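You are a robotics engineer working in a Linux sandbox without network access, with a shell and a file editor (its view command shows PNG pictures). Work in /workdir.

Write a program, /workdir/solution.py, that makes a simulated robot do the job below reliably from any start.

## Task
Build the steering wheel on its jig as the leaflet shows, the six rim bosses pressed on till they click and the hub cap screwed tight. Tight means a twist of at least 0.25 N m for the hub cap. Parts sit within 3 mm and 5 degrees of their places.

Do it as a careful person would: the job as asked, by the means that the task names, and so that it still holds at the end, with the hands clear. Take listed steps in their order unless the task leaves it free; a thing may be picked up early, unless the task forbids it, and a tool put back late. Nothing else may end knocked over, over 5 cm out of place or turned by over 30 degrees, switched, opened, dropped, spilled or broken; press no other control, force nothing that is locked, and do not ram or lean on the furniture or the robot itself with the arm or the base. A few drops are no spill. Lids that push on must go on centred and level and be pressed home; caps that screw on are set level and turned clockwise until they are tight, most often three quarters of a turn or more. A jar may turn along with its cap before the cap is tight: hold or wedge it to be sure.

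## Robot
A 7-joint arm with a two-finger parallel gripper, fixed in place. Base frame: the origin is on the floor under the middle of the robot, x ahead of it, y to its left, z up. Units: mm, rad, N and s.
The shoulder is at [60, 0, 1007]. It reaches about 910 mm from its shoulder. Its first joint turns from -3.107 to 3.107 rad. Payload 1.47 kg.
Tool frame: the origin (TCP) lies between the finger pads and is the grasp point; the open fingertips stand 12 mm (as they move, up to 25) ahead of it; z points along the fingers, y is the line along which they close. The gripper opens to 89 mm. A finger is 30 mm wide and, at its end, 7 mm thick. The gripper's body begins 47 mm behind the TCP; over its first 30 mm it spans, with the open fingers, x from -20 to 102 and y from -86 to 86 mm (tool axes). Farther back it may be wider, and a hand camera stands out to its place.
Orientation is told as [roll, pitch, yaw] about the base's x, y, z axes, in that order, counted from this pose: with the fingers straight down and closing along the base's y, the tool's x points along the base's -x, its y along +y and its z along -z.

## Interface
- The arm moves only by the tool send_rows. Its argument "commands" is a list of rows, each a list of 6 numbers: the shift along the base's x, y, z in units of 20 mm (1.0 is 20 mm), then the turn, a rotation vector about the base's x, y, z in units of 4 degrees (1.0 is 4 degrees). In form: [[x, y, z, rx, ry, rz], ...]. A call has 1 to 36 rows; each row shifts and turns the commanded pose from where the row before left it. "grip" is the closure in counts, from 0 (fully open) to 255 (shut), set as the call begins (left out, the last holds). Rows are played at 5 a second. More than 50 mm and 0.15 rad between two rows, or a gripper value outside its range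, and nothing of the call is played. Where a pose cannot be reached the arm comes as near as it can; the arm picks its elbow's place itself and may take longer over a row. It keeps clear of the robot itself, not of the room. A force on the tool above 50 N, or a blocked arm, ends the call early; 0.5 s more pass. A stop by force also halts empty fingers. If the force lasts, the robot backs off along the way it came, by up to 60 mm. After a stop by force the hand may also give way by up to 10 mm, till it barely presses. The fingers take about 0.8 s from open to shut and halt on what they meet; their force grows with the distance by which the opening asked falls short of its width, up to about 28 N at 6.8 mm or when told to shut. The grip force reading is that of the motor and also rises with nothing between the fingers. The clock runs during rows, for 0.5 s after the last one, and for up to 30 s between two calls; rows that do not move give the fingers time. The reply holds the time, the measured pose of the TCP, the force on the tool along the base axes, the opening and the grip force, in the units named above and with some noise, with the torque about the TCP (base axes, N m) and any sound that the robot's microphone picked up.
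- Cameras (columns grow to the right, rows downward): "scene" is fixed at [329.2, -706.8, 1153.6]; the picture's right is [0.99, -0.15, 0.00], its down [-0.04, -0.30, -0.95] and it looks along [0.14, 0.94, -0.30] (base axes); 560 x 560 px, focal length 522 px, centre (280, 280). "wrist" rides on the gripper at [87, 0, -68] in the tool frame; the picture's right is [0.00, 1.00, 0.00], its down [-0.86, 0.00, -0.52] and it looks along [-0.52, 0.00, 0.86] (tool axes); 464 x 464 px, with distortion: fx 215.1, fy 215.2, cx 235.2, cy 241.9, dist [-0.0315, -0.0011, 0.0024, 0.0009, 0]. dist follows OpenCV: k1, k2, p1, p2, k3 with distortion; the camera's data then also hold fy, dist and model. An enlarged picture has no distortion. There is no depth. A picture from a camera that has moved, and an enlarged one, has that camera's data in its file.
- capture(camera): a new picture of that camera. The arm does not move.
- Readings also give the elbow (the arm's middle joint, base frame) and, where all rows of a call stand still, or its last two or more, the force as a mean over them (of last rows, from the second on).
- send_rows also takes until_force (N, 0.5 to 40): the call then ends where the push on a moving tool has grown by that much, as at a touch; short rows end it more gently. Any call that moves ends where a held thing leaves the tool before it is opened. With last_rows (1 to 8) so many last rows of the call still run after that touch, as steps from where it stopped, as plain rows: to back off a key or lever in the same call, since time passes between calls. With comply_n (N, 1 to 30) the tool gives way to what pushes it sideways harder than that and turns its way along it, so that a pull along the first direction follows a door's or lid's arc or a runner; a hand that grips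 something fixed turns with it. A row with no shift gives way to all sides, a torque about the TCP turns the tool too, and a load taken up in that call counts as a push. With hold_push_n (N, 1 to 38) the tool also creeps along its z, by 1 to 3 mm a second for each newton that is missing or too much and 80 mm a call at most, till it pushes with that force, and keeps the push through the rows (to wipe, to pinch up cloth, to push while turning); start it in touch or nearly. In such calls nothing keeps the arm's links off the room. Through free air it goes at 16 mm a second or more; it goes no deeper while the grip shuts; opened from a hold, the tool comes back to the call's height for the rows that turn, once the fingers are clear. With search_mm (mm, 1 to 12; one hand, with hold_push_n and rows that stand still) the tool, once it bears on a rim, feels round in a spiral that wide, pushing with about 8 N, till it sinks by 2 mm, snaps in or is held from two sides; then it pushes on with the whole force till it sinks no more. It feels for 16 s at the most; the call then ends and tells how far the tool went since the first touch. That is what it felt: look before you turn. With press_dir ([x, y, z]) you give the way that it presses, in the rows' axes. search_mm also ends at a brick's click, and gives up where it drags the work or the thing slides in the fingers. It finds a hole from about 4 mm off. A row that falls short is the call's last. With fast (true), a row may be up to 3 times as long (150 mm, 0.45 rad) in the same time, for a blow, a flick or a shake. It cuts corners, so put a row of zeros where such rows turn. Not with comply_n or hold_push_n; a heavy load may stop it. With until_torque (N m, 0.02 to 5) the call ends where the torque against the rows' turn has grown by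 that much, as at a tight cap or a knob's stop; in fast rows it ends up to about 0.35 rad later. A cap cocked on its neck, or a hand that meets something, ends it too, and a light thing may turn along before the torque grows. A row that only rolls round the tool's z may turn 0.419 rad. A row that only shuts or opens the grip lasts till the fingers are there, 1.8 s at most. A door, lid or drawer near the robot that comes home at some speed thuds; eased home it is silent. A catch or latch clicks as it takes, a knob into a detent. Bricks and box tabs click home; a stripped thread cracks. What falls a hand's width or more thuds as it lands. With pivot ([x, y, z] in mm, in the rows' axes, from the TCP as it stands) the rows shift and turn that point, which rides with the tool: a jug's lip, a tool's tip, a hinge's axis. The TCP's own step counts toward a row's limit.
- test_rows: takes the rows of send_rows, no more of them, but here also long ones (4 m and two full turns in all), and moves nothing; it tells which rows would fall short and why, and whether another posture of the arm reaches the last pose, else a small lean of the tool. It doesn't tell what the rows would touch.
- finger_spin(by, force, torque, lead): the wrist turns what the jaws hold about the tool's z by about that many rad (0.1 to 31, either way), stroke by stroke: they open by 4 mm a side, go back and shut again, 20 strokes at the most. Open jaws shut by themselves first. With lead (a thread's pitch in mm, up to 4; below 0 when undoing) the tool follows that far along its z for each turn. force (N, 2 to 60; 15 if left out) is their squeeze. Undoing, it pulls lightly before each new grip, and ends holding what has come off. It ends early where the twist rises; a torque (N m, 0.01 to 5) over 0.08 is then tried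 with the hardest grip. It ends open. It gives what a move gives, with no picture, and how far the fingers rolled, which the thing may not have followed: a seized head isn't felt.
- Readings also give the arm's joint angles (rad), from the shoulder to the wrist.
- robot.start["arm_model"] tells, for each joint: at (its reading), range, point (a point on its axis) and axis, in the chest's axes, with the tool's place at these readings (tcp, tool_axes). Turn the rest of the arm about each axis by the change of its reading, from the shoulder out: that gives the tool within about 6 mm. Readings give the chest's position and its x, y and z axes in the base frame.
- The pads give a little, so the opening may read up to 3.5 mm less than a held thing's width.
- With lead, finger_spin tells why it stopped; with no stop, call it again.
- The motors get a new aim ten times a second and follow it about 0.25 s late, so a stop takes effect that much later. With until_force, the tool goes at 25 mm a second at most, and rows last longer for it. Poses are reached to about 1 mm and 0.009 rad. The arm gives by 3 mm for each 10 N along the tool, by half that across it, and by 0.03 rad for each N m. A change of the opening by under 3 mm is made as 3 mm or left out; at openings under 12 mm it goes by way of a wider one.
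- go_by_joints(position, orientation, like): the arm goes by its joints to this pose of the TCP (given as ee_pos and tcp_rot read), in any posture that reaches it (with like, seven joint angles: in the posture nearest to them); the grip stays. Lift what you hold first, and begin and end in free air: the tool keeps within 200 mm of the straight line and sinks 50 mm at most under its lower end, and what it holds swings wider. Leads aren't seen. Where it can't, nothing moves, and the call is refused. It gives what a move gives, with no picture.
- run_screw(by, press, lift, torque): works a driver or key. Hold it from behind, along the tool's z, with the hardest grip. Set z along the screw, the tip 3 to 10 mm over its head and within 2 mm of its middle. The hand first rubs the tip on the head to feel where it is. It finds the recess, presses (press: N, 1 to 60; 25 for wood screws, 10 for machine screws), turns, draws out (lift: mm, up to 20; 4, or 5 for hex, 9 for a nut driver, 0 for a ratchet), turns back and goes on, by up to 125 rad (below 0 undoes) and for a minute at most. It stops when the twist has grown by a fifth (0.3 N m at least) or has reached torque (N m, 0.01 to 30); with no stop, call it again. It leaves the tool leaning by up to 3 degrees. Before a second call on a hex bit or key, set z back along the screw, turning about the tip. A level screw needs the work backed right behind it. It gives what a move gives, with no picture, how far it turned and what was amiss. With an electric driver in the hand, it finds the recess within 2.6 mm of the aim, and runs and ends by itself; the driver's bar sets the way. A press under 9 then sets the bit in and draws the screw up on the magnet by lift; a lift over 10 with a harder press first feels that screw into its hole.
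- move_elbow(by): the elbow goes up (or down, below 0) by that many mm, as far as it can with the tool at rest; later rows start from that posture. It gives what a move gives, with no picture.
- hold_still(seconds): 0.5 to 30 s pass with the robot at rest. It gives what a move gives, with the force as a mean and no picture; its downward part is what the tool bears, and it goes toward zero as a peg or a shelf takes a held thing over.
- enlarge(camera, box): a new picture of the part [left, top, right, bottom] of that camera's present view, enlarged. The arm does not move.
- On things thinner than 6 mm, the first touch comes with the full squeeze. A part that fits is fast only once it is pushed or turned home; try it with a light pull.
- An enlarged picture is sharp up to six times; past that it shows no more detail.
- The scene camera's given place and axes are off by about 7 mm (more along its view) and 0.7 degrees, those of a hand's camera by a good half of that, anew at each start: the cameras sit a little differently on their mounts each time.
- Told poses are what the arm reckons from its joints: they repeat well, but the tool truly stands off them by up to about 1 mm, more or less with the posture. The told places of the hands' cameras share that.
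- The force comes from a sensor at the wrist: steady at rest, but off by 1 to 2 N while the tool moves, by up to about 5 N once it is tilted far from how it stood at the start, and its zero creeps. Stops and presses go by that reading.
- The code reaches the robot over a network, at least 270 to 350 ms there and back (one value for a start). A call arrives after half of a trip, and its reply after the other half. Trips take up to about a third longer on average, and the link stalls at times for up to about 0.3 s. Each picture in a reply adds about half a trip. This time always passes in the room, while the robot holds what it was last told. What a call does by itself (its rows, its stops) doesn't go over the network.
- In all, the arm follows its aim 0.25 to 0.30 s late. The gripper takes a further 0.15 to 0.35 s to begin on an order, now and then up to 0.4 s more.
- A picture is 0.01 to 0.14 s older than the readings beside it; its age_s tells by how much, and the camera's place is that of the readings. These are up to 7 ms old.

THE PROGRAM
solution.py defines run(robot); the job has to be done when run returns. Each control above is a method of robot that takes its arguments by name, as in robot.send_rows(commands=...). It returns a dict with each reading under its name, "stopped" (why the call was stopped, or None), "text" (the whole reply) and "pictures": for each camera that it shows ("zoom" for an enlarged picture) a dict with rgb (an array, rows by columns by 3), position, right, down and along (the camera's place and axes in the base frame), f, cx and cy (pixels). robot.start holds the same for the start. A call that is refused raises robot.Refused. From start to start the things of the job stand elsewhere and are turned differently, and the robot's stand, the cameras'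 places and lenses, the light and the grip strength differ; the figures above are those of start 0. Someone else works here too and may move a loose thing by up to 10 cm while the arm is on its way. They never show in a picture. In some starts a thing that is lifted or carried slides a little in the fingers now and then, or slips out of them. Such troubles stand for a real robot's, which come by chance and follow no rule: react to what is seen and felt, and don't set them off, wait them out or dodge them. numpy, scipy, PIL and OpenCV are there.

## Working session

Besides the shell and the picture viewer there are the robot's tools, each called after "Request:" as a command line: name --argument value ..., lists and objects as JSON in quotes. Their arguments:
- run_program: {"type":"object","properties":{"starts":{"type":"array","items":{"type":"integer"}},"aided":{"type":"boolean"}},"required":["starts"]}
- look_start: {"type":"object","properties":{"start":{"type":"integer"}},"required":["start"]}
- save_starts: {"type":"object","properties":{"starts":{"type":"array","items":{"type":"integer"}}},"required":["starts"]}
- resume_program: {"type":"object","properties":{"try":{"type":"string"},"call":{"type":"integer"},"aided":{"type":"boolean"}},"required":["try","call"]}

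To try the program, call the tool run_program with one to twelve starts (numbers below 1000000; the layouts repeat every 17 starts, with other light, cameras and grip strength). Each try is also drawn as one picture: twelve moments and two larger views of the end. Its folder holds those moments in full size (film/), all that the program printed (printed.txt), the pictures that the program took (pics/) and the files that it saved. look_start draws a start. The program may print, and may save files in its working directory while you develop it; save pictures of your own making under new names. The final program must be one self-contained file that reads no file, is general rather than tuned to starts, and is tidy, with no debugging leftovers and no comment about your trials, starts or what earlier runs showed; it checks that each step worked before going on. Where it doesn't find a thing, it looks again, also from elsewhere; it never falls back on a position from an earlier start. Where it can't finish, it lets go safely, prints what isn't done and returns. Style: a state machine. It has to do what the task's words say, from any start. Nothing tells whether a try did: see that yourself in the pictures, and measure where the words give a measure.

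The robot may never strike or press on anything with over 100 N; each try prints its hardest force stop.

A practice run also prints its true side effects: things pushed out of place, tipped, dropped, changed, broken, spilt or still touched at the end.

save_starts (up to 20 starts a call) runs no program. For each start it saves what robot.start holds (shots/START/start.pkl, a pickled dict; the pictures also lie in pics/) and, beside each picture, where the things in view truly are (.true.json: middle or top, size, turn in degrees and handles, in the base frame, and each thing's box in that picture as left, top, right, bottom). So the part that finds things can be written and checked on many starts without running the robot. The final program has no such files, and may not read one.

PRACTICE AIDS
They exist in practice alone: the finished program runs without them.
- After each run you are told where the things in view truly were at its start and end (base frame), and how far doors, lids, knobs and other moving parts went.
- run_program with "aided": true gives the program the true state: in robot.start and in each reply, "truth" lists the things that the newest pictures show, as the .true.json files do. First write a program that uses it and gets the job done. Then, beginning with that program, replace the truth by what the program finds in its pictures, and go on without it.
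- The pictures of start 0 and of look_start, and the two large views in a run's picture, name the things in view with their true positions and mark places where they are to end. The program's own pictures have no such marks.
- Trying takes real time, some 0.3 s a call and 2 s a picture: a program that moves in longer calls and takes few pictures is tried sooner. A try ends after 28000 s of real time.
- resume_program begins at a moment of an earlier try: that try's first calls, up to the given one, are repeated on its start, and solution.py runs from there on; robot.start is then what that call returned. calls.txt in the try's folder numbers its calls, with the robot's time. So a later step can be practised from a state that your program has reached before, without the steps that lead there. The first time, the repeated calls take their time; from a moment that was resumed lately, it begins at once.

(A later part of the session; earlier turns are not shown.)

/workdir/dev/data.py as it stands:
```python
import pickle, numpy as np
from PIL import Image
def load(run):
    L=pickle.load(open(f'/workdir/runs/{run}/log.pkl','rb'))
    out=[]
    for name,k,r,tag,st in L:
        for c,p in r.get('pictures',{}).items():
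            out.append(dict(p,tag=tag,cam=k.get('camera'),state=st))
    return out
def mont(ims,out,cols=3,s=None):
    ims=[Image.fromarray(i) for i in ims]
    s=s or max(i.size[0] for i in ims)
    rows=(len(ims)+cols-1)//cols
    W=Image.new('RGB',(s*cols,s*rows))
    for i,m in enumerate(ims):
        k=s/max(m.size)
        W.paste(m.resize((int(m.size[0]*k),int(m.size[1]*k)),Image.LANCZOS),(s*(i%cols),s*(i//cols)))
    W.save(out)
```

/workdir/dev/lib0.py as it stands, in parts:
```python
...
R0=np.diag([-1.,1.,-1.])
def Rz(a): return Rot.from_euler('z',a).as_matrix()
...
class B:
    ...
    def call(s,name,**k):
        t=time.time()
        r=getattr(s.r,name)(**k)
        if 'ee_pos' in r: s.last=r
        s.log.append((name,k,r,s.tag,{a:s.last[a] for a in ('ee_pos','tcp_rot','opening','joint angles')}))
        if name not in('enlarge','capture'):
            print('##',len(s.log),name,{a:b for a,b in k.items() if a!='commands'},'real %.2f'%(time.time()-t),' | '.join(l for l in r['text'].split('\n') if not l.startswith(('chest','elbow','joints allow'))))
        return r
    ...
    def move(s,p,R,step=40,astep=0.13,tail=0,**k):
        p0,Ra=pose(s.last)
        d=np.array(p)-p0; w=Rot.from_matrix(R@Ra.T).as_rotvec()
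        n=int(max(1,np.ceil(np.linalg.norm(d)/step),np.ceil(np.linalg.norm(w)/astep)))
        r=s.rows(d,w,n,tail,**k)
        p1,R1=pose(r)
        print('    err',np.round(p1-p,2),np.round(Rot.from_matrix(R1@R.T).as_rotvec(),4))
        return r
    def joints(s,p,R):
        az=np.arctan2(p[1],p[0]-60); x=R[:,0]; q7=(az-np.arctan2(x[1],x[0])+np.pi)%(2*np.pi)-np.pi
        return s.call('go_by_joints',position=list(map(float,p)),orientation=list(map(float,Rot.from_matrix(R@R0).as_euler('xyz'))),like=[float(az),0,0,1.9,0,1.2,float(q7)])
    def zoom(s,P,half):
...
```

View /tmp/a.png

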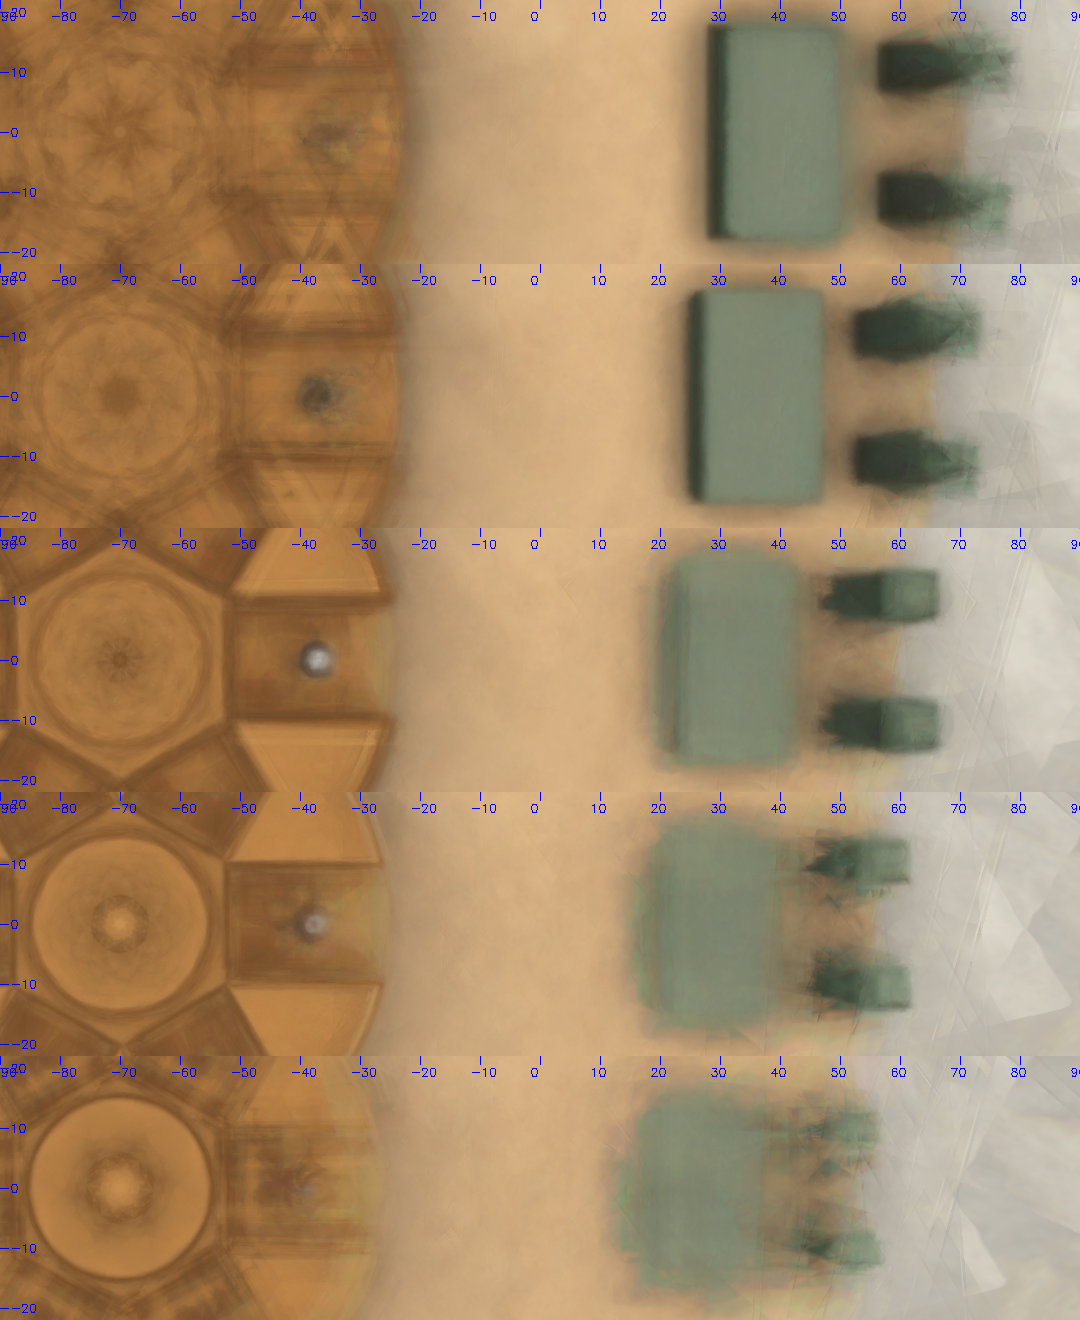

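```bash
cd /workdir/dev; cat > p0_head.py <<'EOF'
"""Builds the ship's steering wheel on its jig: spokes, rim segments, rim bosses, hub cap.

Every thing is described by a small 3D model whose edges are fitted to the hand camera's pictures.
A state machine takes one part at a time from the bench to its seat and checks each step.
Units are mm, rad, N and s; poses are 4 x 4 matrices in the base frame.
"""
from dataclasses import dataclass, field
from functools import lru_cache

import cv2
import numpy as np
from scipy.spatial import ConvexHull
from scipy.spatial.transform import Rotation

PI = np.pi
SIXTH = PI / 3
X, Y, Z = np.eye(3)


# ---------------------------------------------------------------- poses

def pose(place=(0, 0, 0), turn=(0, 0, 0)):
    """The pose with this place and this rotation vector."""
    result = np.eye(4)
    result[:3, :3] = Rotation.from_rotvec(np.array(turn, float)).as_matrix()
    result[:3, 3] = place
    return result


def yawed(angle):
    return pose(turn=Z * angle)


def shifted(frame, shift):
    """The frame moved along the base's axes."""
    return pose(shift) @ frame


def inverse(frame):
    result = np.eye(4)
    result[:3, :3] = frame[:3, :3].T
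    result[:3, 3] = -frame[:3, :3].T @ frame[:3, 3]
    return result


def apply(frame, points):
    return np.asarray(points, float) @ frame[:3, :3].T + frame[:3, 3]


def turn_between(start, end):
    """The rotation vector, in base axes, that turns one frame into the other."""
    return Rotation.from_matrix(end[:3, :3] @ start[:3, :3].T).as_rotvec()


def heading(frame):
    return np.arctan2(frame[1, 0], frame[0, 0])


def lean(frame):
    """The angle between the frame's z and the vertical line."""
    return np.arccos(min(1.0, abs(frame[2, 2])))


def wrap(angle, period=2 * PI):
    return (angle + period / 2) % period - period / 2


def unit(vectors):
    return vectors / np.maximum(np.linalg.norm(vectors, axis=-1, keepdims=True), 1e-9)


def length(vector):
    return float(np.linalg.norm(vector))


EOF
cat > p1_shape.py <<'EOF'
# ---------------------------------------------------------------- models

class Shape:
    """A rigid thing: points along its edges, its turned surfaces, and convex solids that fill it."""

    PLANES = 16

    def __init__(self, step=2.0):
        self.step = step
        self.edges = np.zeros((0, 6))
        self.turned = np.zeros((0, 8))
        self.planes = np.zeros((0, self.PLANES, 4))
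        self.spheres = np.zeros((0, 4))
        self.corners = []

    def count(self, distance):
        return max(1, int(round(distance / self.step)))

    def line(self, *points):
        for start, end in zip(np.array(points[:-1], float), np.array(points[1:], float)):
            n = self.count(length(end - start))
            along = start + np.outer((np.arange(n) + 0.5) / n, end - start)
            self.edges = np.vstack([self.edges, np.c_[along, np.tile(unit(end - start), (n, 1))]])

    def arc(self, centre, radius, start=0.0, end=2 * PI):
        n = max(self.count(radius * (end - start)), int(2.5 * (end - start)))
        angle = start + (np.arange(n) + 0.5) / n * (end - start)
        outward = np.c_[np.cos(angle), np.sin(angle), np.zeros(n)]
        self.edges = np.vstack([self.edges, np.c_[centre + radius * outward, np.cross(Z, outward)]])

    def solid(self, corners):
        corners = np.array(corners, float)
        planes = ConvexHull(corners).equations
        planes = planes[np.unique(np.round(planes, 3) + 0.0, axis=0, return_index=True)[1]]
        middle = corners.mean(0)
        self.planes = np.vstack([self.planes, np.resize(planes, (1, self.PLANES, 4))])
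        self.spheres = np.vstack([self.spheres, [*middle, np.linalg.norm(corners - middle, axis=1).max()]])
        self.corners.append(corners)

    def prism(self, outline, bottom, top, edges=True):
        self.solid([(x, y, z) for x, y in outline for z in (bottom, top)])
        if edges:
            for z in (bottom, top):
                self.line(*[(x, y, z) for x, y in [*outline, outline[0]]])
            for x, y in outline:
                self.line((x, y, bottom), (x, y, top))

    def box(self, xs, ys, zs, edges=True):
        self.prism([(xs[0], ys[0]), (xs[1], ys[0]), (xs[1], ys[1]), (xs[0], ys[1])], *zs, edges)

    def lathe(self, origin, axis, profile, edges=True):
        """A turned body; the profile lists (distance along the axis, radius)."""
        angle = np.arange(14) * 2 * PI / 14
        ring = np.outer(np.cos(angle), Y) + np.outer(np.sin(angle), np.cross(axis, Y))
        for (t0, r0), (t1, r1) in zip(profile[:-1], profile[1:]):
            self.solid(np.vstack([origin + axis * t0 + ring * r0, origin + axis * t1 + ring * r1]))
            if edges:
                n = self.count(t1 - t0)
                part = (np.arange(n) + 0.5) / n
                rows = np.c_[origin + np.outer(t0 + part * (t1 - t0), axis), np.tile(axis, (n, 1)),
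                             r0 + part * (r1 - r0), np.full(n, (r1 - r0) / (t1 - t0))]
                self.turned = np.vstack([self.turned, rows])

    def add(self, other, frame):
        """Takes over another shape, placed at this frame."""
        rotation = frame[:3, :3].T
        edges, turned = other.edges.copy(), other.turned.copy()
        planes, spheres = other.planes.copy(), other.spheres.copy()
        for rows in (edges, turned):
            rows[:, :3], rows[:, 3:6] = apply(frame, rows[:, :3]), rows[:, 3:6] @ rotation
        planes[..., :3] = planes[..., :3] @ rotation
        planes[..., 3] -= planes[..., :3] @ frame[:3, 3]
        spheres[:, :3] = apply(frame, spheres[:, :3])
        self.edges, self.turned = np.vstack([self.edges, edges]), np.vstack([self.turned, turned])
        self.planes, self.spheres = np.vstack([self.planes, planes]), np.vstack([self.spheres, spheres])
        self.corners += [apply(frame, corners) for corners in other.corners]

    def outline(self, eye):
        """Edge points and their directions as seen from the eye, and which of them exist from there."""
        centre, axis, radius, slope = self.turned[:, :3], self.turned[:, 3:6], self.turned[:, 6:7], self.turned[:, 7:]
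        height = ((eye - centre) * axis).sum(1, keepdims=True)
        across = eye - centre - height * axis
        cos = (radius + slope * height) / np.maximum(np.linalg.norm(across, axis=1, keepdims=True), 1e-6)
        sin = np.sqrt(np.clip(1 - cos ** 2, 0, 1))
        points, tangents = [self.edges[:, :3]], [self.edges[:, 3:]]
        for side in (1, -1):
            outward = cos * unit(across) + side * sin * np.cross(axis, unit(across))
            points.append(centre + radius * outward)
            tangents.append(unit(axis + slope * outward))
        exists = np.r_[np.ones(len(self.edges), bool), np.tile(abs(cos[:, 0]) < 0.95, 2)]
        return np.vstack(points), np.vstack(tangents), exists

    def hides(self, points, eye, grow):
        """Which points have this shape, grown by so many mm, between them and the eye."""
        rays = eye - points
        offset = self.spheres[None, :, :3] - points[:, None]
        along = np.maximum(np.einsum("nsk,nk->ns", offset, unit(rays)), 0)
        point, solid = np.nonzero((offset ** 2).sum(2) - along ** 2 < (self.spheres[:, 3] + 2 * max(grow, 0)) ** 2)
        planes = self.planes[solid]
        outside = np.einsum("mpk,mk->mp", planes[..., :3], points[point]) + planes[..., 3] - grow
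        rate = np.einsum("mpk,mk->mp", planes[..., :3], rays[point])
        cross = -outside / np.where(abs(rate) < 1e-9, 1e-9, rate)
        enter = np.where(rate <= -1e-9, cross, 0).max(1, initial=0)
        leave = np.where(rate > -1e-9, cross, 1).min(1, initial=1)
        hidden = np.zeros(len(points), bool)
        hidden[point[enter < leave]] = True
        return hidden

    def distance(self, points):
        """How far each point lies outside the shape, at least."""
        depth = np.einsum("spk,nk->nsp", self.planes[..., :3], points) + self.planes[..., 3]
        return depth.max(2).min(1)


def polar(radius, angle):
    return radius * np.cos(angle), radius * np.sin(angle)


EOF
cat > p3_view.py <<'EOF'
# ---------------------------------------------------------------- pictures and fitting

class View:
    """A picture with its camera; 'told' is the camera's pose as the robot reckons it."""

    def __init__(self, picture, tool=None, opening=None):
        axes = Rotation.from_matrix(np.array([picture[k] for k in ("right", "down", "along")], float).T)
        self.told = pose(picture["position"], axes.as_rotvec())
        self.focal = float(picture["f"])
        self.centre = np.array([picture["cx"], picture["cy"]], float) - 0.5
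        self.rgb = np.asarray(picture["rgb"])[..., :3]
        self.smooth = cv2.GaussianBlur(self.rgb.astype(np.float32), (0, 0), 0.9)
        self.tool, self.opening = tool, opening
        self.camera = self.told

    def pixels(self, seen):
        """The pixels of points given in the camera's frame."""
        return seen[..., :2] / np.maximum(seen[..., 2:], 1.0) * self.focal + self.centre

    def project(self, points):
        return self.pixels(apply(inverse(self.camera), points))

    def inside(self, pixels, margin=0):
        return ((pixels >= margin) & (pixels <= np.array(self.rgb.shape[1::-1]) - 1 - margin)).all(-1)

    def on_level(self, pixels, height):
        """Where the rays through these pixels meet a level plane."""
        pixels = np.atleast_2d(pixels)
        rays = np.c_[(pixels - self.centre) / self.focal, np.ones(len(pixels))] @ self.camera[:3, :3].T
        return self.camera[:3, 3] + rays * ((height - self.camera[2, 3]) / np.minimum(rays[:, 2:], -1e-3))

    def colours(self, pixels):
        flat = pixels.reshape(len(pixels), -1, 2).astype(np.float32)
        found = cv2.remap(self.smooth, flat[..., 0], flat[..., 1], cv2.INTER_LINEAR, borderMode=cv2.BORDER_REPLICATE)
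        return found.reshape(*pixels.shape[:-1], 3)

    def contrast(self, pixels, normals, reach):
        """Edge strength at steps along each normal: (steps, strength, plain slope). Hue counts over shade."""
        steps = np.arange(-np.ceil(reach) - 1.5, np.ceil(reach) + 1.6, 0.5)
        line = pixels[:, None] + normals[:, None] * steps[:, None]
        side = normals[:, None, ::-1] * (1.5, -1.5)
        colour = (self.colours(line - side) + self.colours(line) + self.colours(line + side)) / 3
        change, level = colour[:, 4:] - colour[:, :-4], colour[:, 2:-2].mean(2, keepdims=True) + 14
        hue = unit(colour[:, 2:-2] + 4)
        shade = (change * hue).sum(2, keepdims=True)
        slope = np.sqrt(((change - shade * hue) ** 2).sum(2) + 0.15 * shade[..., 0] ** 2)
        return steps[2:-2], slope / level[..., 0], np.linalg.norm(change, axis=2)


EDGE_STRENGTH = 0.035


@dataclass
class Sight:
    """One shape in one view. 'relation' gives its pose in the camera's frame for the fit's unknowns."""
    view: View
    shape: Shape
    relation: object
    covers: list = field(default_factory=list)
    weight: float = 1.0

    def trace(self, unknowns):
        """Chooses the edge points that can be seen; covers are (shape, pose in the base frame, margin)."""
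        relation = self.relation(unknowns)
        eye = inverse(relation)[:3, 3]
        points, tangents, keep = self.shape.outline(eye)
        seen = apply(relation, points)
        keep &= (seen[:, 2] > 20) & self.view.inside(self.view.pixels(seen), 4)
        keep &= abs((unit(points - eye) * tangents).sum(1)) < 0.93
        keep[keep] = ~self.shape.hides(points[keep], eye, -0.25)
        for shape, frame, margin in self.covers:
            into = inverse(frame) @ self.view.camera
            keep[keep] = ~shape.hides(apply(into, seen[keep]), into[:3, 3], margin)
        self.kept, self.points, self.tangents = keep, points[keep], tangents[keep]

    def place(self, unknowns):
        """Pixels, normals and pixels per mm of the traced points."""
        relation = self.relation(unknowns)
        seen = apply(relation, self.points)
        pixels = self.view.pixels(seen)
        along = unit(self.view.pixels(apply(relation, self.points + 0.1 * self.tangents)) - pixels)
        return pixels, along[:, ::-1] * (1, -1), self.view.focal / np.maximum(seen[:, 2], 1.0)

    def match(self, unknowns, reach):
        """Finds the picture's edge within so many mm of each traced point."""
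        pixels, self.normals, self.scale = self.place(unknowns)
        self.found, self.trust = pixels, np.zeros(len(pixels))
        if not len(pixels):
            return
        span = np.clip(reach * self.scale, 2.0, 45.0)[:, None]
        steps, strength, slope = self.view.contrast(pixels, self.normals, span.max())
        peak = np.zeros(slope.shape, bool)
        peak[:, 1:-1] = (slope[:, 1:-1] >= slope[:, :-2]) & (slope[:, 1:-1] > slope[:, 2:])
        peak &= (abs(steps) <= span) & (strength > EDGE_STRENGTH)
        merit = peak * np.sqrt(np.minimum(strength, 0.4)) * np.exp(-0.7 * (steps / span) ** 2)
        rows, best = np.arange(len(pixels)), np.clip(merit.argmax(1), 1, len(steps) - 2)
        before, at, after = (slope[rows, best + k] for k in (-1, 0, 1))
        offset = steps[best] + 0.25 * np.clip((before - after) / np.minimum(before - 2 * at + after, -1e-6), -1, 1)
        self.found = pixels + self.normals * offset[:, None]
        self.trust = (merit[rows, best] > 0) * np.minimum(strength[rows, best] / 0.12, 1.0)

    def misses(self, unknowns):
        """How far, in mm, each traced point lies off the edge that was found for it."""
        pixels = self.view.pixels(apply(self.relation(unknowns), self.points))
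        return ((pixels - self.found) * self.normals).sum(1) / self.scale

    def support(self, unknowns):
        """The share of the traced points that lie on an edge of the picture."""
        near = abs(self.misses(unknowns)) < np.maximum(0.6, 1.0 / self.scale)
        return float((near & (self.trust > 0)).sum() / max(len(near), 20))


def fit(sights, spread, reaches, start=None):
    """Robust least squares over the sights' edges. 'spread' tells how far each unknown may lie from zero."""
    spread = np.array(spread, float)
    unknowns = np.zeros(len(spread)) if start is None else np.array(start, float)
    for reach in reaches:
        for sight in sights:
            sight.trace(unknowns)
            sight.match(unknowns, reach)
        trust = np.concatenate([sight.trust * sight.weight for sight in sights])
        limit = np.concatenate([np.maximum(0.3 * reach, 0.5 / sight.scale) for sight in sights])

        def misses(values):
            return np.concatenate([sight.misses(values) for sight in sights])

        base = misses(unknowns)
        slopes = np.array([misses(unknowns + 1e-3 * row) - base for row in np.diag(spread)]).T * 1e3
        step = np.zeros(len(spread))
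        for _ in range(6):
            weights = trust / (1 + ((base + slopes @ step) / limit) ** 2) ** 2
            normal = slopes.T @ (slopes * weights[:, None]) + np.eye(len(spread))
            step = -np.linalg.solve(normal, slopes.T @ (weights * base) + unknowns / spread)
        unknowns = unknowns + step * spread
    return unknowns


EOF
cat > shapes_dev.py <<'EOF'
def spoke_shape(d):
    s=Shape()
    s.box((d['r0'],d['r1']),(-d['rw'],d['rw']),(0.3,d['rh']))
    s.arc((d['hx'],0,20),d['hr'])
    s.box((d['b0'],d['b1']),(-d['bw'],d['bw']),(d['lz'],d['bh']))
    for side in (1,-1):
        for r in (d['ri'],d['ro']):
            a,b=np.arcsin(7/r),np.arcsin(d['lw']/r)
            for z in (0.3,d['lz']):
                s.arc((0,0,z),r,*sorted((side*a,side*b)))
        c=[(np.sqrt(r*r-d['lw']**2),side*d['lw']) for r in (d['ri'],d['ro'])]
        s.line((*c[0],0.3),(*c[1],0.3),(*c[1],d['lz']),(*c[0],d['lz']),(*c[0],0.3))
        s.prism([(d['ri'],0),(d['ro'],0),c[1],c[0]],0,d['lz'],False)
        o=np.array([d['dx'],side*d['dy'],0])
        s.lathe(o,Z,[(8,d['dr']),(d['dz0'],d['dr']),(d['dz1'],d['dr1'])])
        s.arc(o+Z*d['dz1'],d['dr1']); s.arc(o+Z*d['lz'],d['dr'])
    o=np.array([d['sx'],0,0])
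    s.lathe(o,Z,[(20,d['sr']),(d['sz0'],d['sr']),(d['sz1'],d['sr1'])])
    s.arc(o+Z*d['sz1'],d['sr1']); s.arc(o+Z*20,d['sr'])
    s.lathe(Z*d['az'],X,[(t,d['p%d'%t]) for t in (54,58,62,66,72,78,85)])
    s.lathe(Z*d['az'],X,[(48,7),(51,8),(54,6)],False)
    s.lathe(Z*d['az'],X,[(85,5.5),(88,7),(94,6)],False)
    s.lathe(Z*d['az'],X,[(t,d['p%d'%t]) for t in (122,136,143,150,158,164,169)]+[(172,2.5)])
    return s
SPOKE=dict(r0=20,r1=47.7,rw=8.8,rh=19.7,hx=32,hr=3.9,b0=94,b1=122,bw=6.8,bh=19.7,lz=7.8,ri=94,ro=122,lw=25,dx=106.7,dy=16.3,dr=3,dz0=16.5,dz1=19,dr1=1.8,sx=108,sr=2.7,sz0=24,sz1=26,sr1=1.6,az=10,
  p54=5.8,p58=7.5,p62=8.4,p66=8.6,p72=8,p78=7,p85=5.7,p122=6,p136=6,p143=7.6,p150=8.8,p158=9.4,p164=8.6,p169=6)
def segment_shape(d):
    s=Shape()
    for gap,z0,z1 in ((d['g'],d['z0'],d['z1']),(d['g2'],0.3,d['z0'])):
        half={r:PI/6-np.arcsin(gap/r) for r in (d['ri'],d['ro'])}
        for r,a in half.items():
            for z in ((z0,z1) if z1>10 else (z0,)): s.arc((0,0,z),r,-a,a)
        for side in (1,-1):
            c=[polar(r,side*a) for r,a in half.items()]
            s.line((*c[0],z0),(*c[1],z0),(*c[1],z1),(*c[0],z1),(*c[0],z0))
        cuts=np.linspace(-1,1,7)
        for a,b in zip(cuts[:-1],cuts[1:]):
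            s.prism([polar(r,k*h) for r,h in half.items() for k in (a,b)],z0-0.3,z1+0.3,False)
    for side in (1,-1): s.arc((*polar(d['hR'],side*d['ha']/108),20),d['hr'])
    return s
SEG=dict(g=8.2,g2=26.5,z0=8.2,z1=19.7,ri=94,ro=122,hR=108,ha=40.2,hr=3.9)
def boss_shape(d):
    s=Shape(1.5)
    s.lathe(Z*0,Z,[(0,d['r']),(d['z1'],d['r']),(d['z2'],d['r2']),(12,d['r3'])])
    s.arc(Z*d['z0'],d['r']); s.arc(Z*d['z1'],d['r']); s.arc(Z*d['z2'],d['r2'])
    return s
BOSS=dict(r=13.2,z0=0,z1=7.5,z2=10,r2=11.5,r3=4)
def jig_shape(d):
    s=Shape(3.0)
    s.lathe(Z*0,Z,[(0,d['R']),(d['pz'],d['R'])],False); s.arc(Z*d['pz'],d['R'])
    s.lathe(Z*0,Z,[(d['pz'],d['hR']),(d['fz'],d['hR'])],False); s.arc(Z*d['pz'],d['hR'])
    s.lathe(Z*0,Z,[(d['wz'],d['cr']),(d['cz'],d['cr'])]); s.arc(Z*d['cz'],d['cr'])
    s.lathe(Z*0,Z,[(d['cz'],d['sr']),(d['sz']-1,d['sr']),(d['sz'],d['sr1'])]); s.arc(Z*d['sz'],d['sr1'])
    s.prism([polar(d['ap']/np.cos(PI/6),PI/6+k*SIXTH) for k in range(6)],d['fz'],d['wz'],False)
    u=Shape(2.5)
    u.box((d['p0'],d['p1']),(-d['pw'],d['pw']),(d['pz'],d['fz']))
    for side in (1,-1):
        u.box((d['f0'],d['f1']),(side*d['fy0'],side*d['fy1']),(d['pz'],d['ft']))
        u.box((d['f0']+1,d['f1']-1),(side*(d['fy0']+1),side*(d['fy1']-1)),(d['pz'],d['ft']+2.5),False)
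        u.line((d['ap'],side*d['sw'],d['wz']),(np.sqrt(d['wR']**2-d['sw']**2),side*d['sw'],d['wz']))
    u.line((d['ap'],-d['sw'],d['wz']),(d['ap'],d['sw'],d['wz']))
    a=np.arcsin(d['sw']/d['wR'])
    u.arc(Z*d['wz'],d['wR'],a,SIXTH-a)
    u.prism([polar(d['sw']*2,PI/6)]+[polar(d['wR'],t) for t in (a,PI/6,SIXTH-a)],d['fz'],d['wz'],False)
    o=X*d['px']
    u.lathe(o,Z,[(d['fz'],d['pr']),(d['pz0'],d['pr']),(d['pz1'],d['pr1'])]); u.arc(o+Z*d['pz1'],d['pr1'])
    u.arc((*polar(d['scR'],PI/6),d['pz']+0.2),d['scr'])
    for k in range(6): s.add(u,yawed(k*SIXTH))
    return s
JIG=dict(R=141,pz=13.4,hR=47,fz=18.5,wz=33,cr=15,cz=39,sr=5.7,sz=55,sr1=5,ap=18.2,p0=98,p1=118,pw=18,f0=127,f1=136,fy0=6.7,fy1=15,ft=29,sw=10.5,wR=45.5,px=32,pr=3,pz0=28.5,pz1=31,pr1=1.8,scR=72,scr=3.5)
def cap_shape(d):
    s=Shape()
    s.lathe(Z*0,Z,[(0,d['R']),(d['t'],d['R'])],False); s.arc(Z*d['t'],d['R']); s.arc(Z*d['t0'],d['R'])
    s.prism([polar(d['af']/np.cos(PI/6),k*SIXTH) for k in range(6)],d['h0'],d['h1'])
    s.lathe(Z*0,Z,[(d['h1'],d['d0']),(d['h1']+4,d['d1']),(d['h1']+8,d['d2']),(d['top'],4)])
    return s
CAP=dict(R=40,t=2,t0=0,af=12,h0=4,h1=16,d0=11.5,d1=11,d2=8.5,top=28)
EOF
cat > devfit.py <<'EOF'
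import numpy as np
for f in ('p0_head','p1_shape','p3_view','shapes_dev'): exec(open(f'/workdir/dev/{f}.py').read())
from data import *
np.set_printoptions(suppress=True,precision=3,linewidth=200)
def camcorr(c): return pose(c[:3],c[3:6])
C0=np.array([-3.32,2.07,7.67,0.0066,0.0016,0.003])
def draw(sights,x,k=1.5):
    v=sights[0].view
    im=cv2.resize(np.clip(v.rgb*1.3,0,255).astype(np.uint8),None,fx=k,fy=k,interpolation=cv2.INTER_CUBIC)
    for s in sights:
        px,_,_=s.place(x); m=abs(s.misses(x))
        for p,t,e in zip(px,s.trust,m):
            cv2.circle(im,tuple(np.round(((p+0.5)*k-0.5)*16).astype(int)),16,(0,255,0) if t>0 and e<0.6 else (255,0,255),-1,cv2.LINE_AA,4)
    return im
class Counts:
    def __init__(s): s.l=[]; s.i=None
CN=Counts()
def _count(self,distance):
    if CN.i is None:
        CN.l.append(max(1,int(round(distance/self.step)))); return CN.l[-1]
    CN.i+=1; return CN.l[CN.i-1]
def shapefit(views,maker,d,T,c,freec,fixed=(),reaches=(3,2,1.5,1,1,0.7,0.7),freez=False):
    Shape.count=_count
    keys=[k for k in d if k not in fixed]
    d=dict(d); d0=dict(d)
    for reach in reaches:
        CN.l=[];CN.i=None
        S=maker(d)
        def rel(v): return lambda x: inverse(v.told@camcorr(c+x[4:10]))@T@pose(x[:3],Z*x[3])
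        sights=[Sight(v,S,rel(v)) for v in views]
        x=np.zeros(10)
        for s in sights: s.trace(x); s.match(x,reach)
        mis=lambda x: np.concatenate([s.misses(x) for s in sights])
        base=mis(x); spread=np.r_[10,10,10 if freez else 1e-4,0.1,np.array([5,5,5,.01,.01,.01])*(1 if freec else 1e-4),np.full(len(keys),1.0)]
        cols=[(mis(1e-3*r)-base)*1e3 for r in np.diag(spread[:10])]
        for k in keys:
            CN.i=0; S2=maker(dict(d,**{k:d[k]+1e-2})); col=[]
            for s in sights:
                r=s.relation(x); P,_,_=S2.outline(inverse(r)[:3,3])
                px=s.view.pixels(apply(r,P[s.kept])); col.append(((px-s.found)*s.normals).sum(1)/s.scale)
            cols.append((np.concatenate(col)-base)*1e2)
        Jm=np.array(cols).T; trust=np.concatenate([s.trust for s in sights]); step=np.zeros(len(spread))
        pri=np.r_[np.zeros(10),[d[k]-d0[k] for k in keys]]
        for _ in range(8):
            w=trust/(1+((base+Jm@step)/(0.3*reach))**2)**2
            step=-np.linalg.solve(Jm.T@(Jm*w[:,None])+np.eye(len(spread)),Jm.T@(w*base)+pri)
        step*=spread
        T=T@pose(step[:3],Z*step[3]); c=c+step[4:10]
        for k,v in zip(keys,step[10:]): d[k]+=v
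    print('support',np.round([s.support(x) for s in sights],2),'med',np.median(abs(base[trust>0])))
    print({k:round(float(v),2) for k,v in d.items()}); print(T[:3,3],np.degrees(heading(T)),c)
    return d,T,c,sights
EOF
cat > f1.py <<'EOF'
from devfit import *
D=[p for p in load('005_start0') if p['tag']=='jig']
V=[View(p) for p in D]
T=pose([346.62,346.135,740],Z*(-0.262+PI/6))
d,T,c,S=shapefit(V,jig_shape,JIG,T,C0,True,fixed=('pz',))
mont([draw([S[i]],np.zeros(10)) for i in (0,1,3,4)],'/tmp/a.png',2)
EOF
time python3 f1.py
```

```text
support [0.94 0.84 0.99 0.89 0.88 0.95 0.86 0.8  0.89 0.83 0.88 0.98 0.88 0.76 0.92 0.96 0.88 0.98 0.93 0.76 0.98 0.89 0.87 0.97 0.89 0.81 0.83 0.93 0.88 0.97] med 0.17259844661357512
{'R': 140.98, 'pz': 13.4, 'hR': 47.08, 'fz': 19.05, 'wz': 32.3, 'cr': 14.97, 'cz': 38.92, 'sr': 5.77, 'sz': 54.75, 'sr1': 5.16, 'ap': 17.44, 'p0': 98.04, 'p1': 118.11, 'pw': 18.08, 'f0': 126.69, 'f1': 135.62, 'fy0': 6.77, 'fy1': 14.96, 'ft': 29.34, 'sw': 10.52, 'wR': 44.82, 'px': 33.01, 'pr': 2.91, 'pz0': 28.64, 'pz1': 30.39, 'pr1': 1.79, 'scR': 72.06, 'scr': 3.69}
[346.662 346.193 740.   ] 14.987687613536567 [-3.073  1.926  6.581  0.006  0.001  0.002]
real	0m4.784s
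user	0m5.678s
sys	0m0.124s
```

View /tmp/a.png

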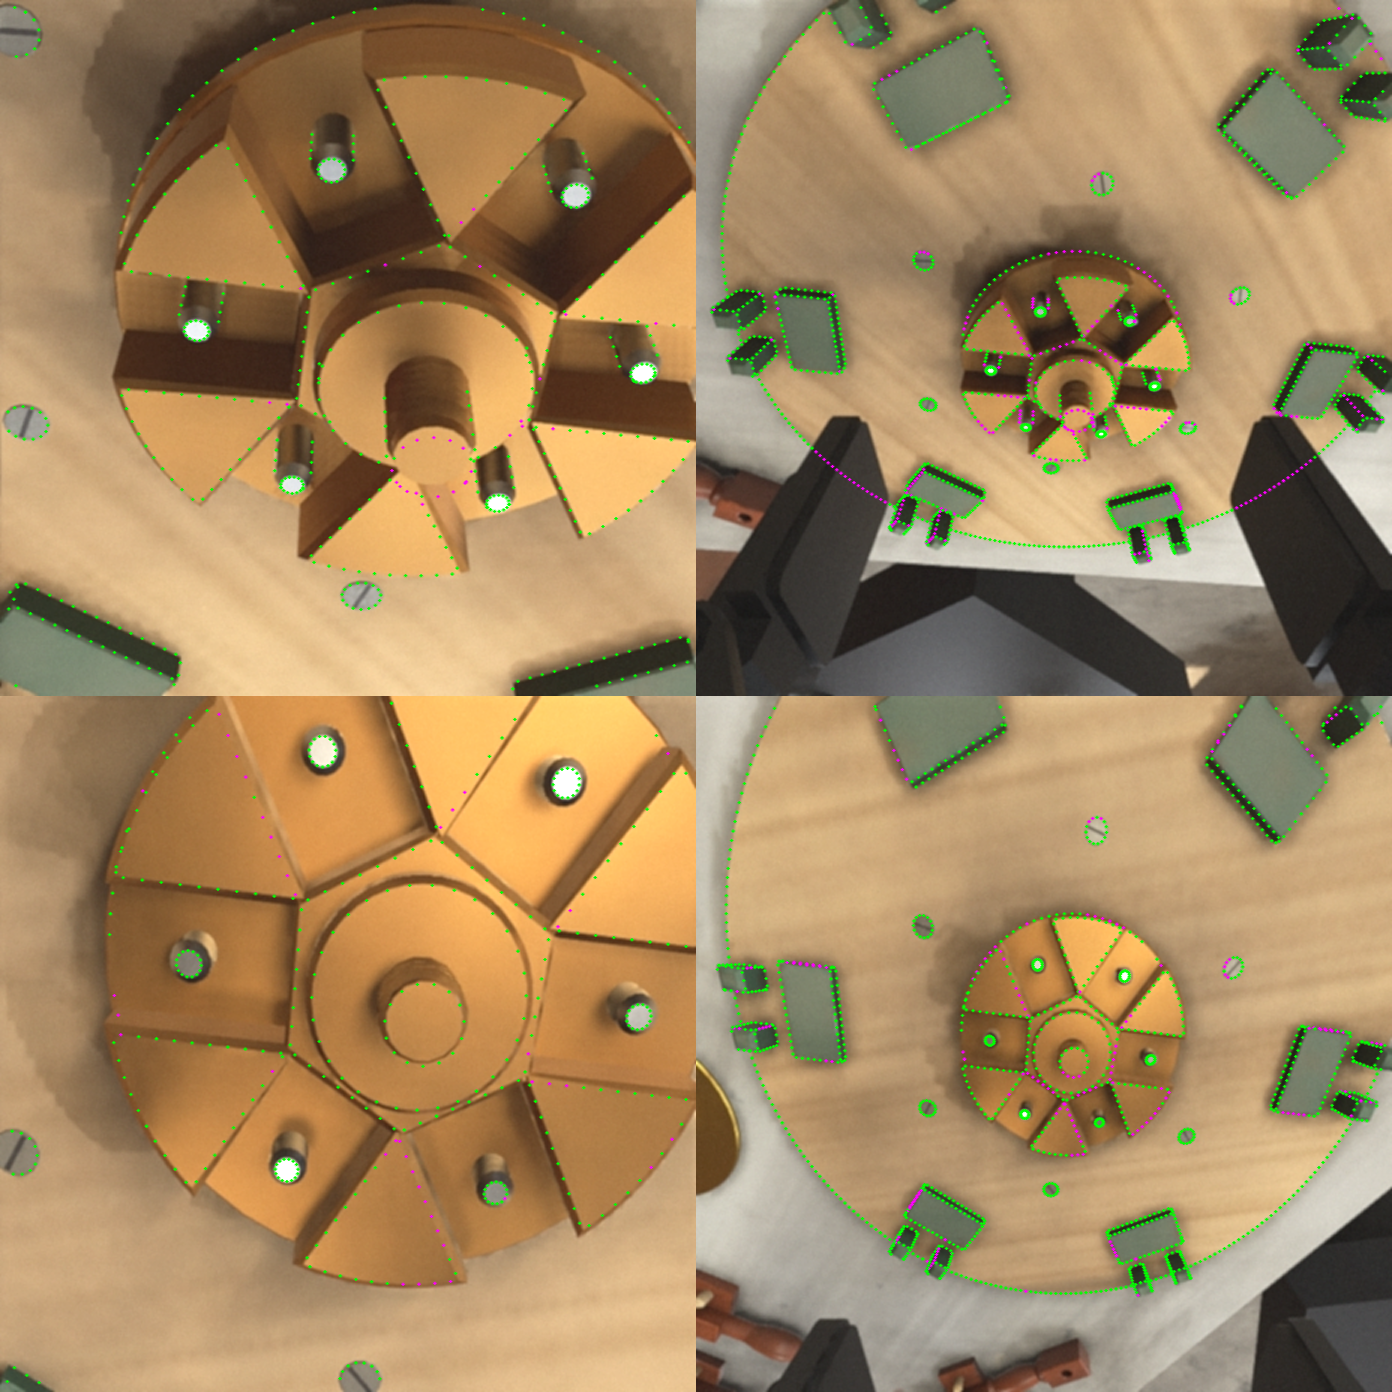

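```bash
cd /workdir/dev; cat > f2.py <<'EOF'
from devfit import *
C0=np.array([-3.073,1.926,6.581,0.006,0.001,0.002])
D=load('006_start0')
out=[]
V=[View(p) for p in D if p['tag']=='seg']
d,T,c,S=shapefit(V,segment_shape,SEG,pose([497,58,740],Z*np.radians(87))@pose([-103.7,0,0]),C0,False,fixed=('z1','hR'),freez=True,reaches=(3,2,2,1.5,1.5,1,1,1,.7,.7,.7))
out+=[draw([S[i]],np.zeros(10),1.15) for i in (0,4)]
V=[View(p) for p in D if p['tag']=='spoke']
d,T,c,S=shapefit(V,spoke_shape,dict(SPOKE,hx=33,r0=20.5,r1=48.5),pose([128,434,740],Z*np.radians(108))@pose([-96,0,0]),C0,False,fixed=('rh','sx'),freez=True,reaches=(3,2,2,1.5,1.5,1,1,1,.7,.7,.7))
out+=[draw([S[i]],np.zeros(10),1.15) for i in (0,4,10)]
V=[View(p) for p in D if p['tag']=='boss']
d,T,c,S=shapefit(V,boss_shape,BOSS,pose([391,97,740]),C0,False,fixed=('r3','z0'),freez=True,reaches=(3,2,2,1.5,1.5,1,1,1,.7,.7,.7))
out+=[draw([S[i]],np.zeros(10),1.15) for i in (0,1)]
V=[View(p) for p in D if p['tag']=='cap']
out+=[V[i].rgb for i in (0,2)]
for v in V[:4]: print(v.told[:3,3])
mont(out,'/tmp/a.png',3)
EOF
time python3 f2.py
```

```text
support [0.89 0.9  0.84 0.93 0.93 0.94 0.94 0.94 0.91 0.88 0.85 0.81 0.94 0.98] med 0.13775567561203866
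{'g': 7.85, 'g2': 26.11, 'z0': 9.59, 'z1': 19.7, 'ri': 94.44, 'ro': 122.38, 'hR': 108.0, 'ha': 40.2, 'hr': 4.01}
[490.995 -45.637 740.378] 86.76460685954711 [-3.073  1.926  6.581  0.006  0.001  0.002]
support [0.93 0.94 0.86 0.92 0.9  0.9  0.93 0.9  0.85 0.84 0.92 0.87 0.88 0.94] med 0.16632621257162777
{'r0': 19.92, 'r1': 47.44, 'rw': 9.03, 'rh': 19.7, 'hx': 33.09, 'hr': 4.09, 'b0': 94.01, 'b1': 121.71, 'bw': 7.05, 'bh': 18.99, 'lz': 7.83, 'ri': 94.17, 'ro': 121.9, 'lw': 24.93, 'dx': 106.92, 'dy': 16.49, 'dr': 2.94, 'dz0': 16.48, 'dz1': 18.13, 'dr1': 1.87, 'sx': 108.0, 'sr': 3.01, 'sz0': 24.03, 'sz1': 26.07, 'sr1': 1.82, 'az': 10.18, 'p54': 5.87, 'p58': 7.42, 'p62': 7.57, 'p66': 8.18, 'p72': 7.85, 'p78': 6.96, 'p85': 5.63, 'p122': 5.82, 'p136': 5.72, 'p143': 7.36, 'p150': 8.74, 'p158': 9.13, 'p164': 8.32, 'p169': 5.81}
[157.517 342.447 741.608] 107.94069282648604 [-3.073  1.926  6.581  0.006  0.001  0.002]
support [0.97 0.93 0.98 0.98 1.   0.91 0.98 0.98] med 0.10143970335565677
{'r': 13.5, 'z0': 0.0, 'z1': 7.8, 'z2': 10.33, 'r2': 11.5, 'r3': 4.0}
[391.041  96.63  741.687] -0.0011514058544942211 [-3.073  1.926  6.581  0.006  0.001  0.002]
[349.8 516.2 881.2]
[346.  561.4 901.6]
[419.8 566.4 882.5]
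[379.  583.8 901.8]
real	0m8.582s
user	0m9.731s
sys	0m0.148s
```

View /tmp/a.png

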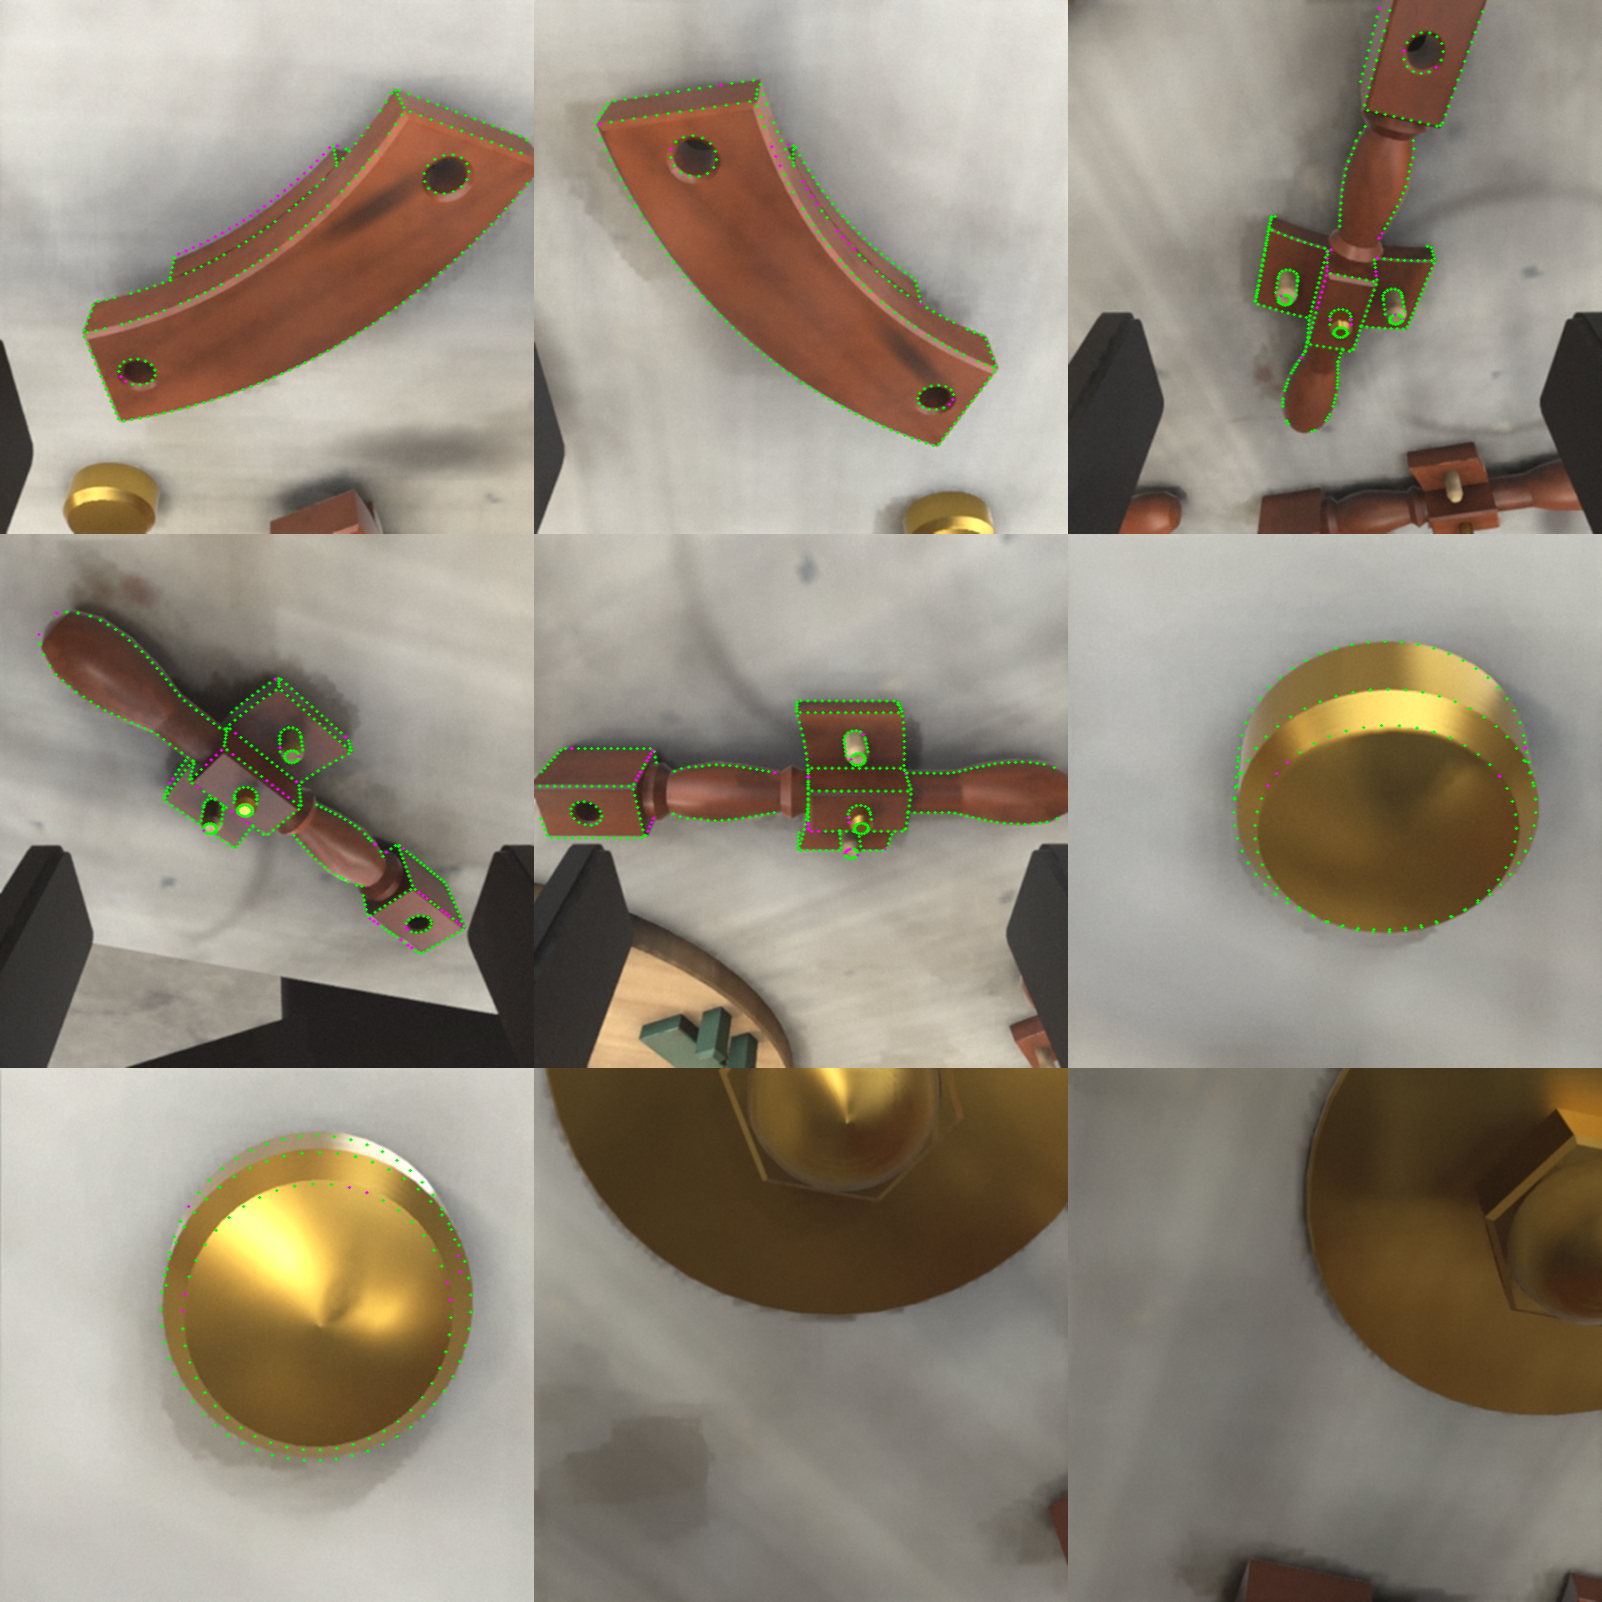

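```bash
cd /workdir; cat dev/lib0.py > solution.py; cat >> solution.py <<'EOF'
def scene_zoom(b,P,half):
    c=b.r.start['pictures']['scene']
    d=np.array(P)-c['position']; z=d@c['along']
    u=c['cx']+c['f']*d@c['right']/z; v=c['cy']+c['f']*d@c['down']/z; h=max(47,c['f']*half/z)
    u=np.clip(u,h,560-h); v=np.clip(v,h,560-h)
    b.call('enlarge',camera='scene',box=[int(u-h),int(v-h),int(u-h)+int(2*h),int(v-h)+int(2*h)])
def run(robot):
    b=B(robot)
    C=np.array([366,580,752.])
    b.tag='cap'
    az=np.arctan2(C[1],C[0]-60)
    b.joints(C+[0,0,130],Rz(az+np.pi+np.radians(-150))@R0)
    for a in [-150,-100,90,150]:
        R=Rz(az+np.pi+np.radians(a))@R0
        if a==90: b.joints(C+[0,0,130],R)
        b.move(C+R@[10,0,0]+[0,0,60],R); b.zoom(C,48)
        b.move(C+R@[-45,0,0]+[0,0,80],R); b.zoom(C,48)
    b.tag='fingers'
    J=np.array([346.6,346.1,752])
    R=Rz(0.9+np.pi)@R0
    b.joints(J+R@[80,0,0]+[0,0,90],R)
    for g in (0,60,130,200):
        b.rows([0,0,0],grip=g); b.zoom(pose(b.last)[0]+[0,0,-10],60 if g<100 else 35)
    b.rows([0,0,0],grip=0)
    b.tag='survey'
    for da in (0,-0.7,0.7):
        a=0.9+da
        R=Rz(a)@R0
        b.joints(np.array([60+520*np.cos(a),520*np.sin(a),1060]),R)
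        b.call('enlarge',camera='wrist',box=[0,0,464,464])
        b.call('enlarge',camera='wrist',box=[70,0,394,324])
    b.tag='touch'
    R=Rz(0.9+np.pi)@R0
    P=np.array([420,160,800.])
    b.joints(P,R)
    for g in (255,180,100,0):
        b.move(P-[0,0,25],R,grip=g,tail=3)
        b.rows([0,0,-30],n=15,until_force=3)
        b.call('hold_still',seconds=0.5)
        b.rows([0,0,-1],tail=2)
        b.rows([0,0,-1],tail=2)
        b.rows([0,0,20])
    pickle.dump(b.log,open('log.pkl','wb'))
EOF
```

```text
(no output)
```

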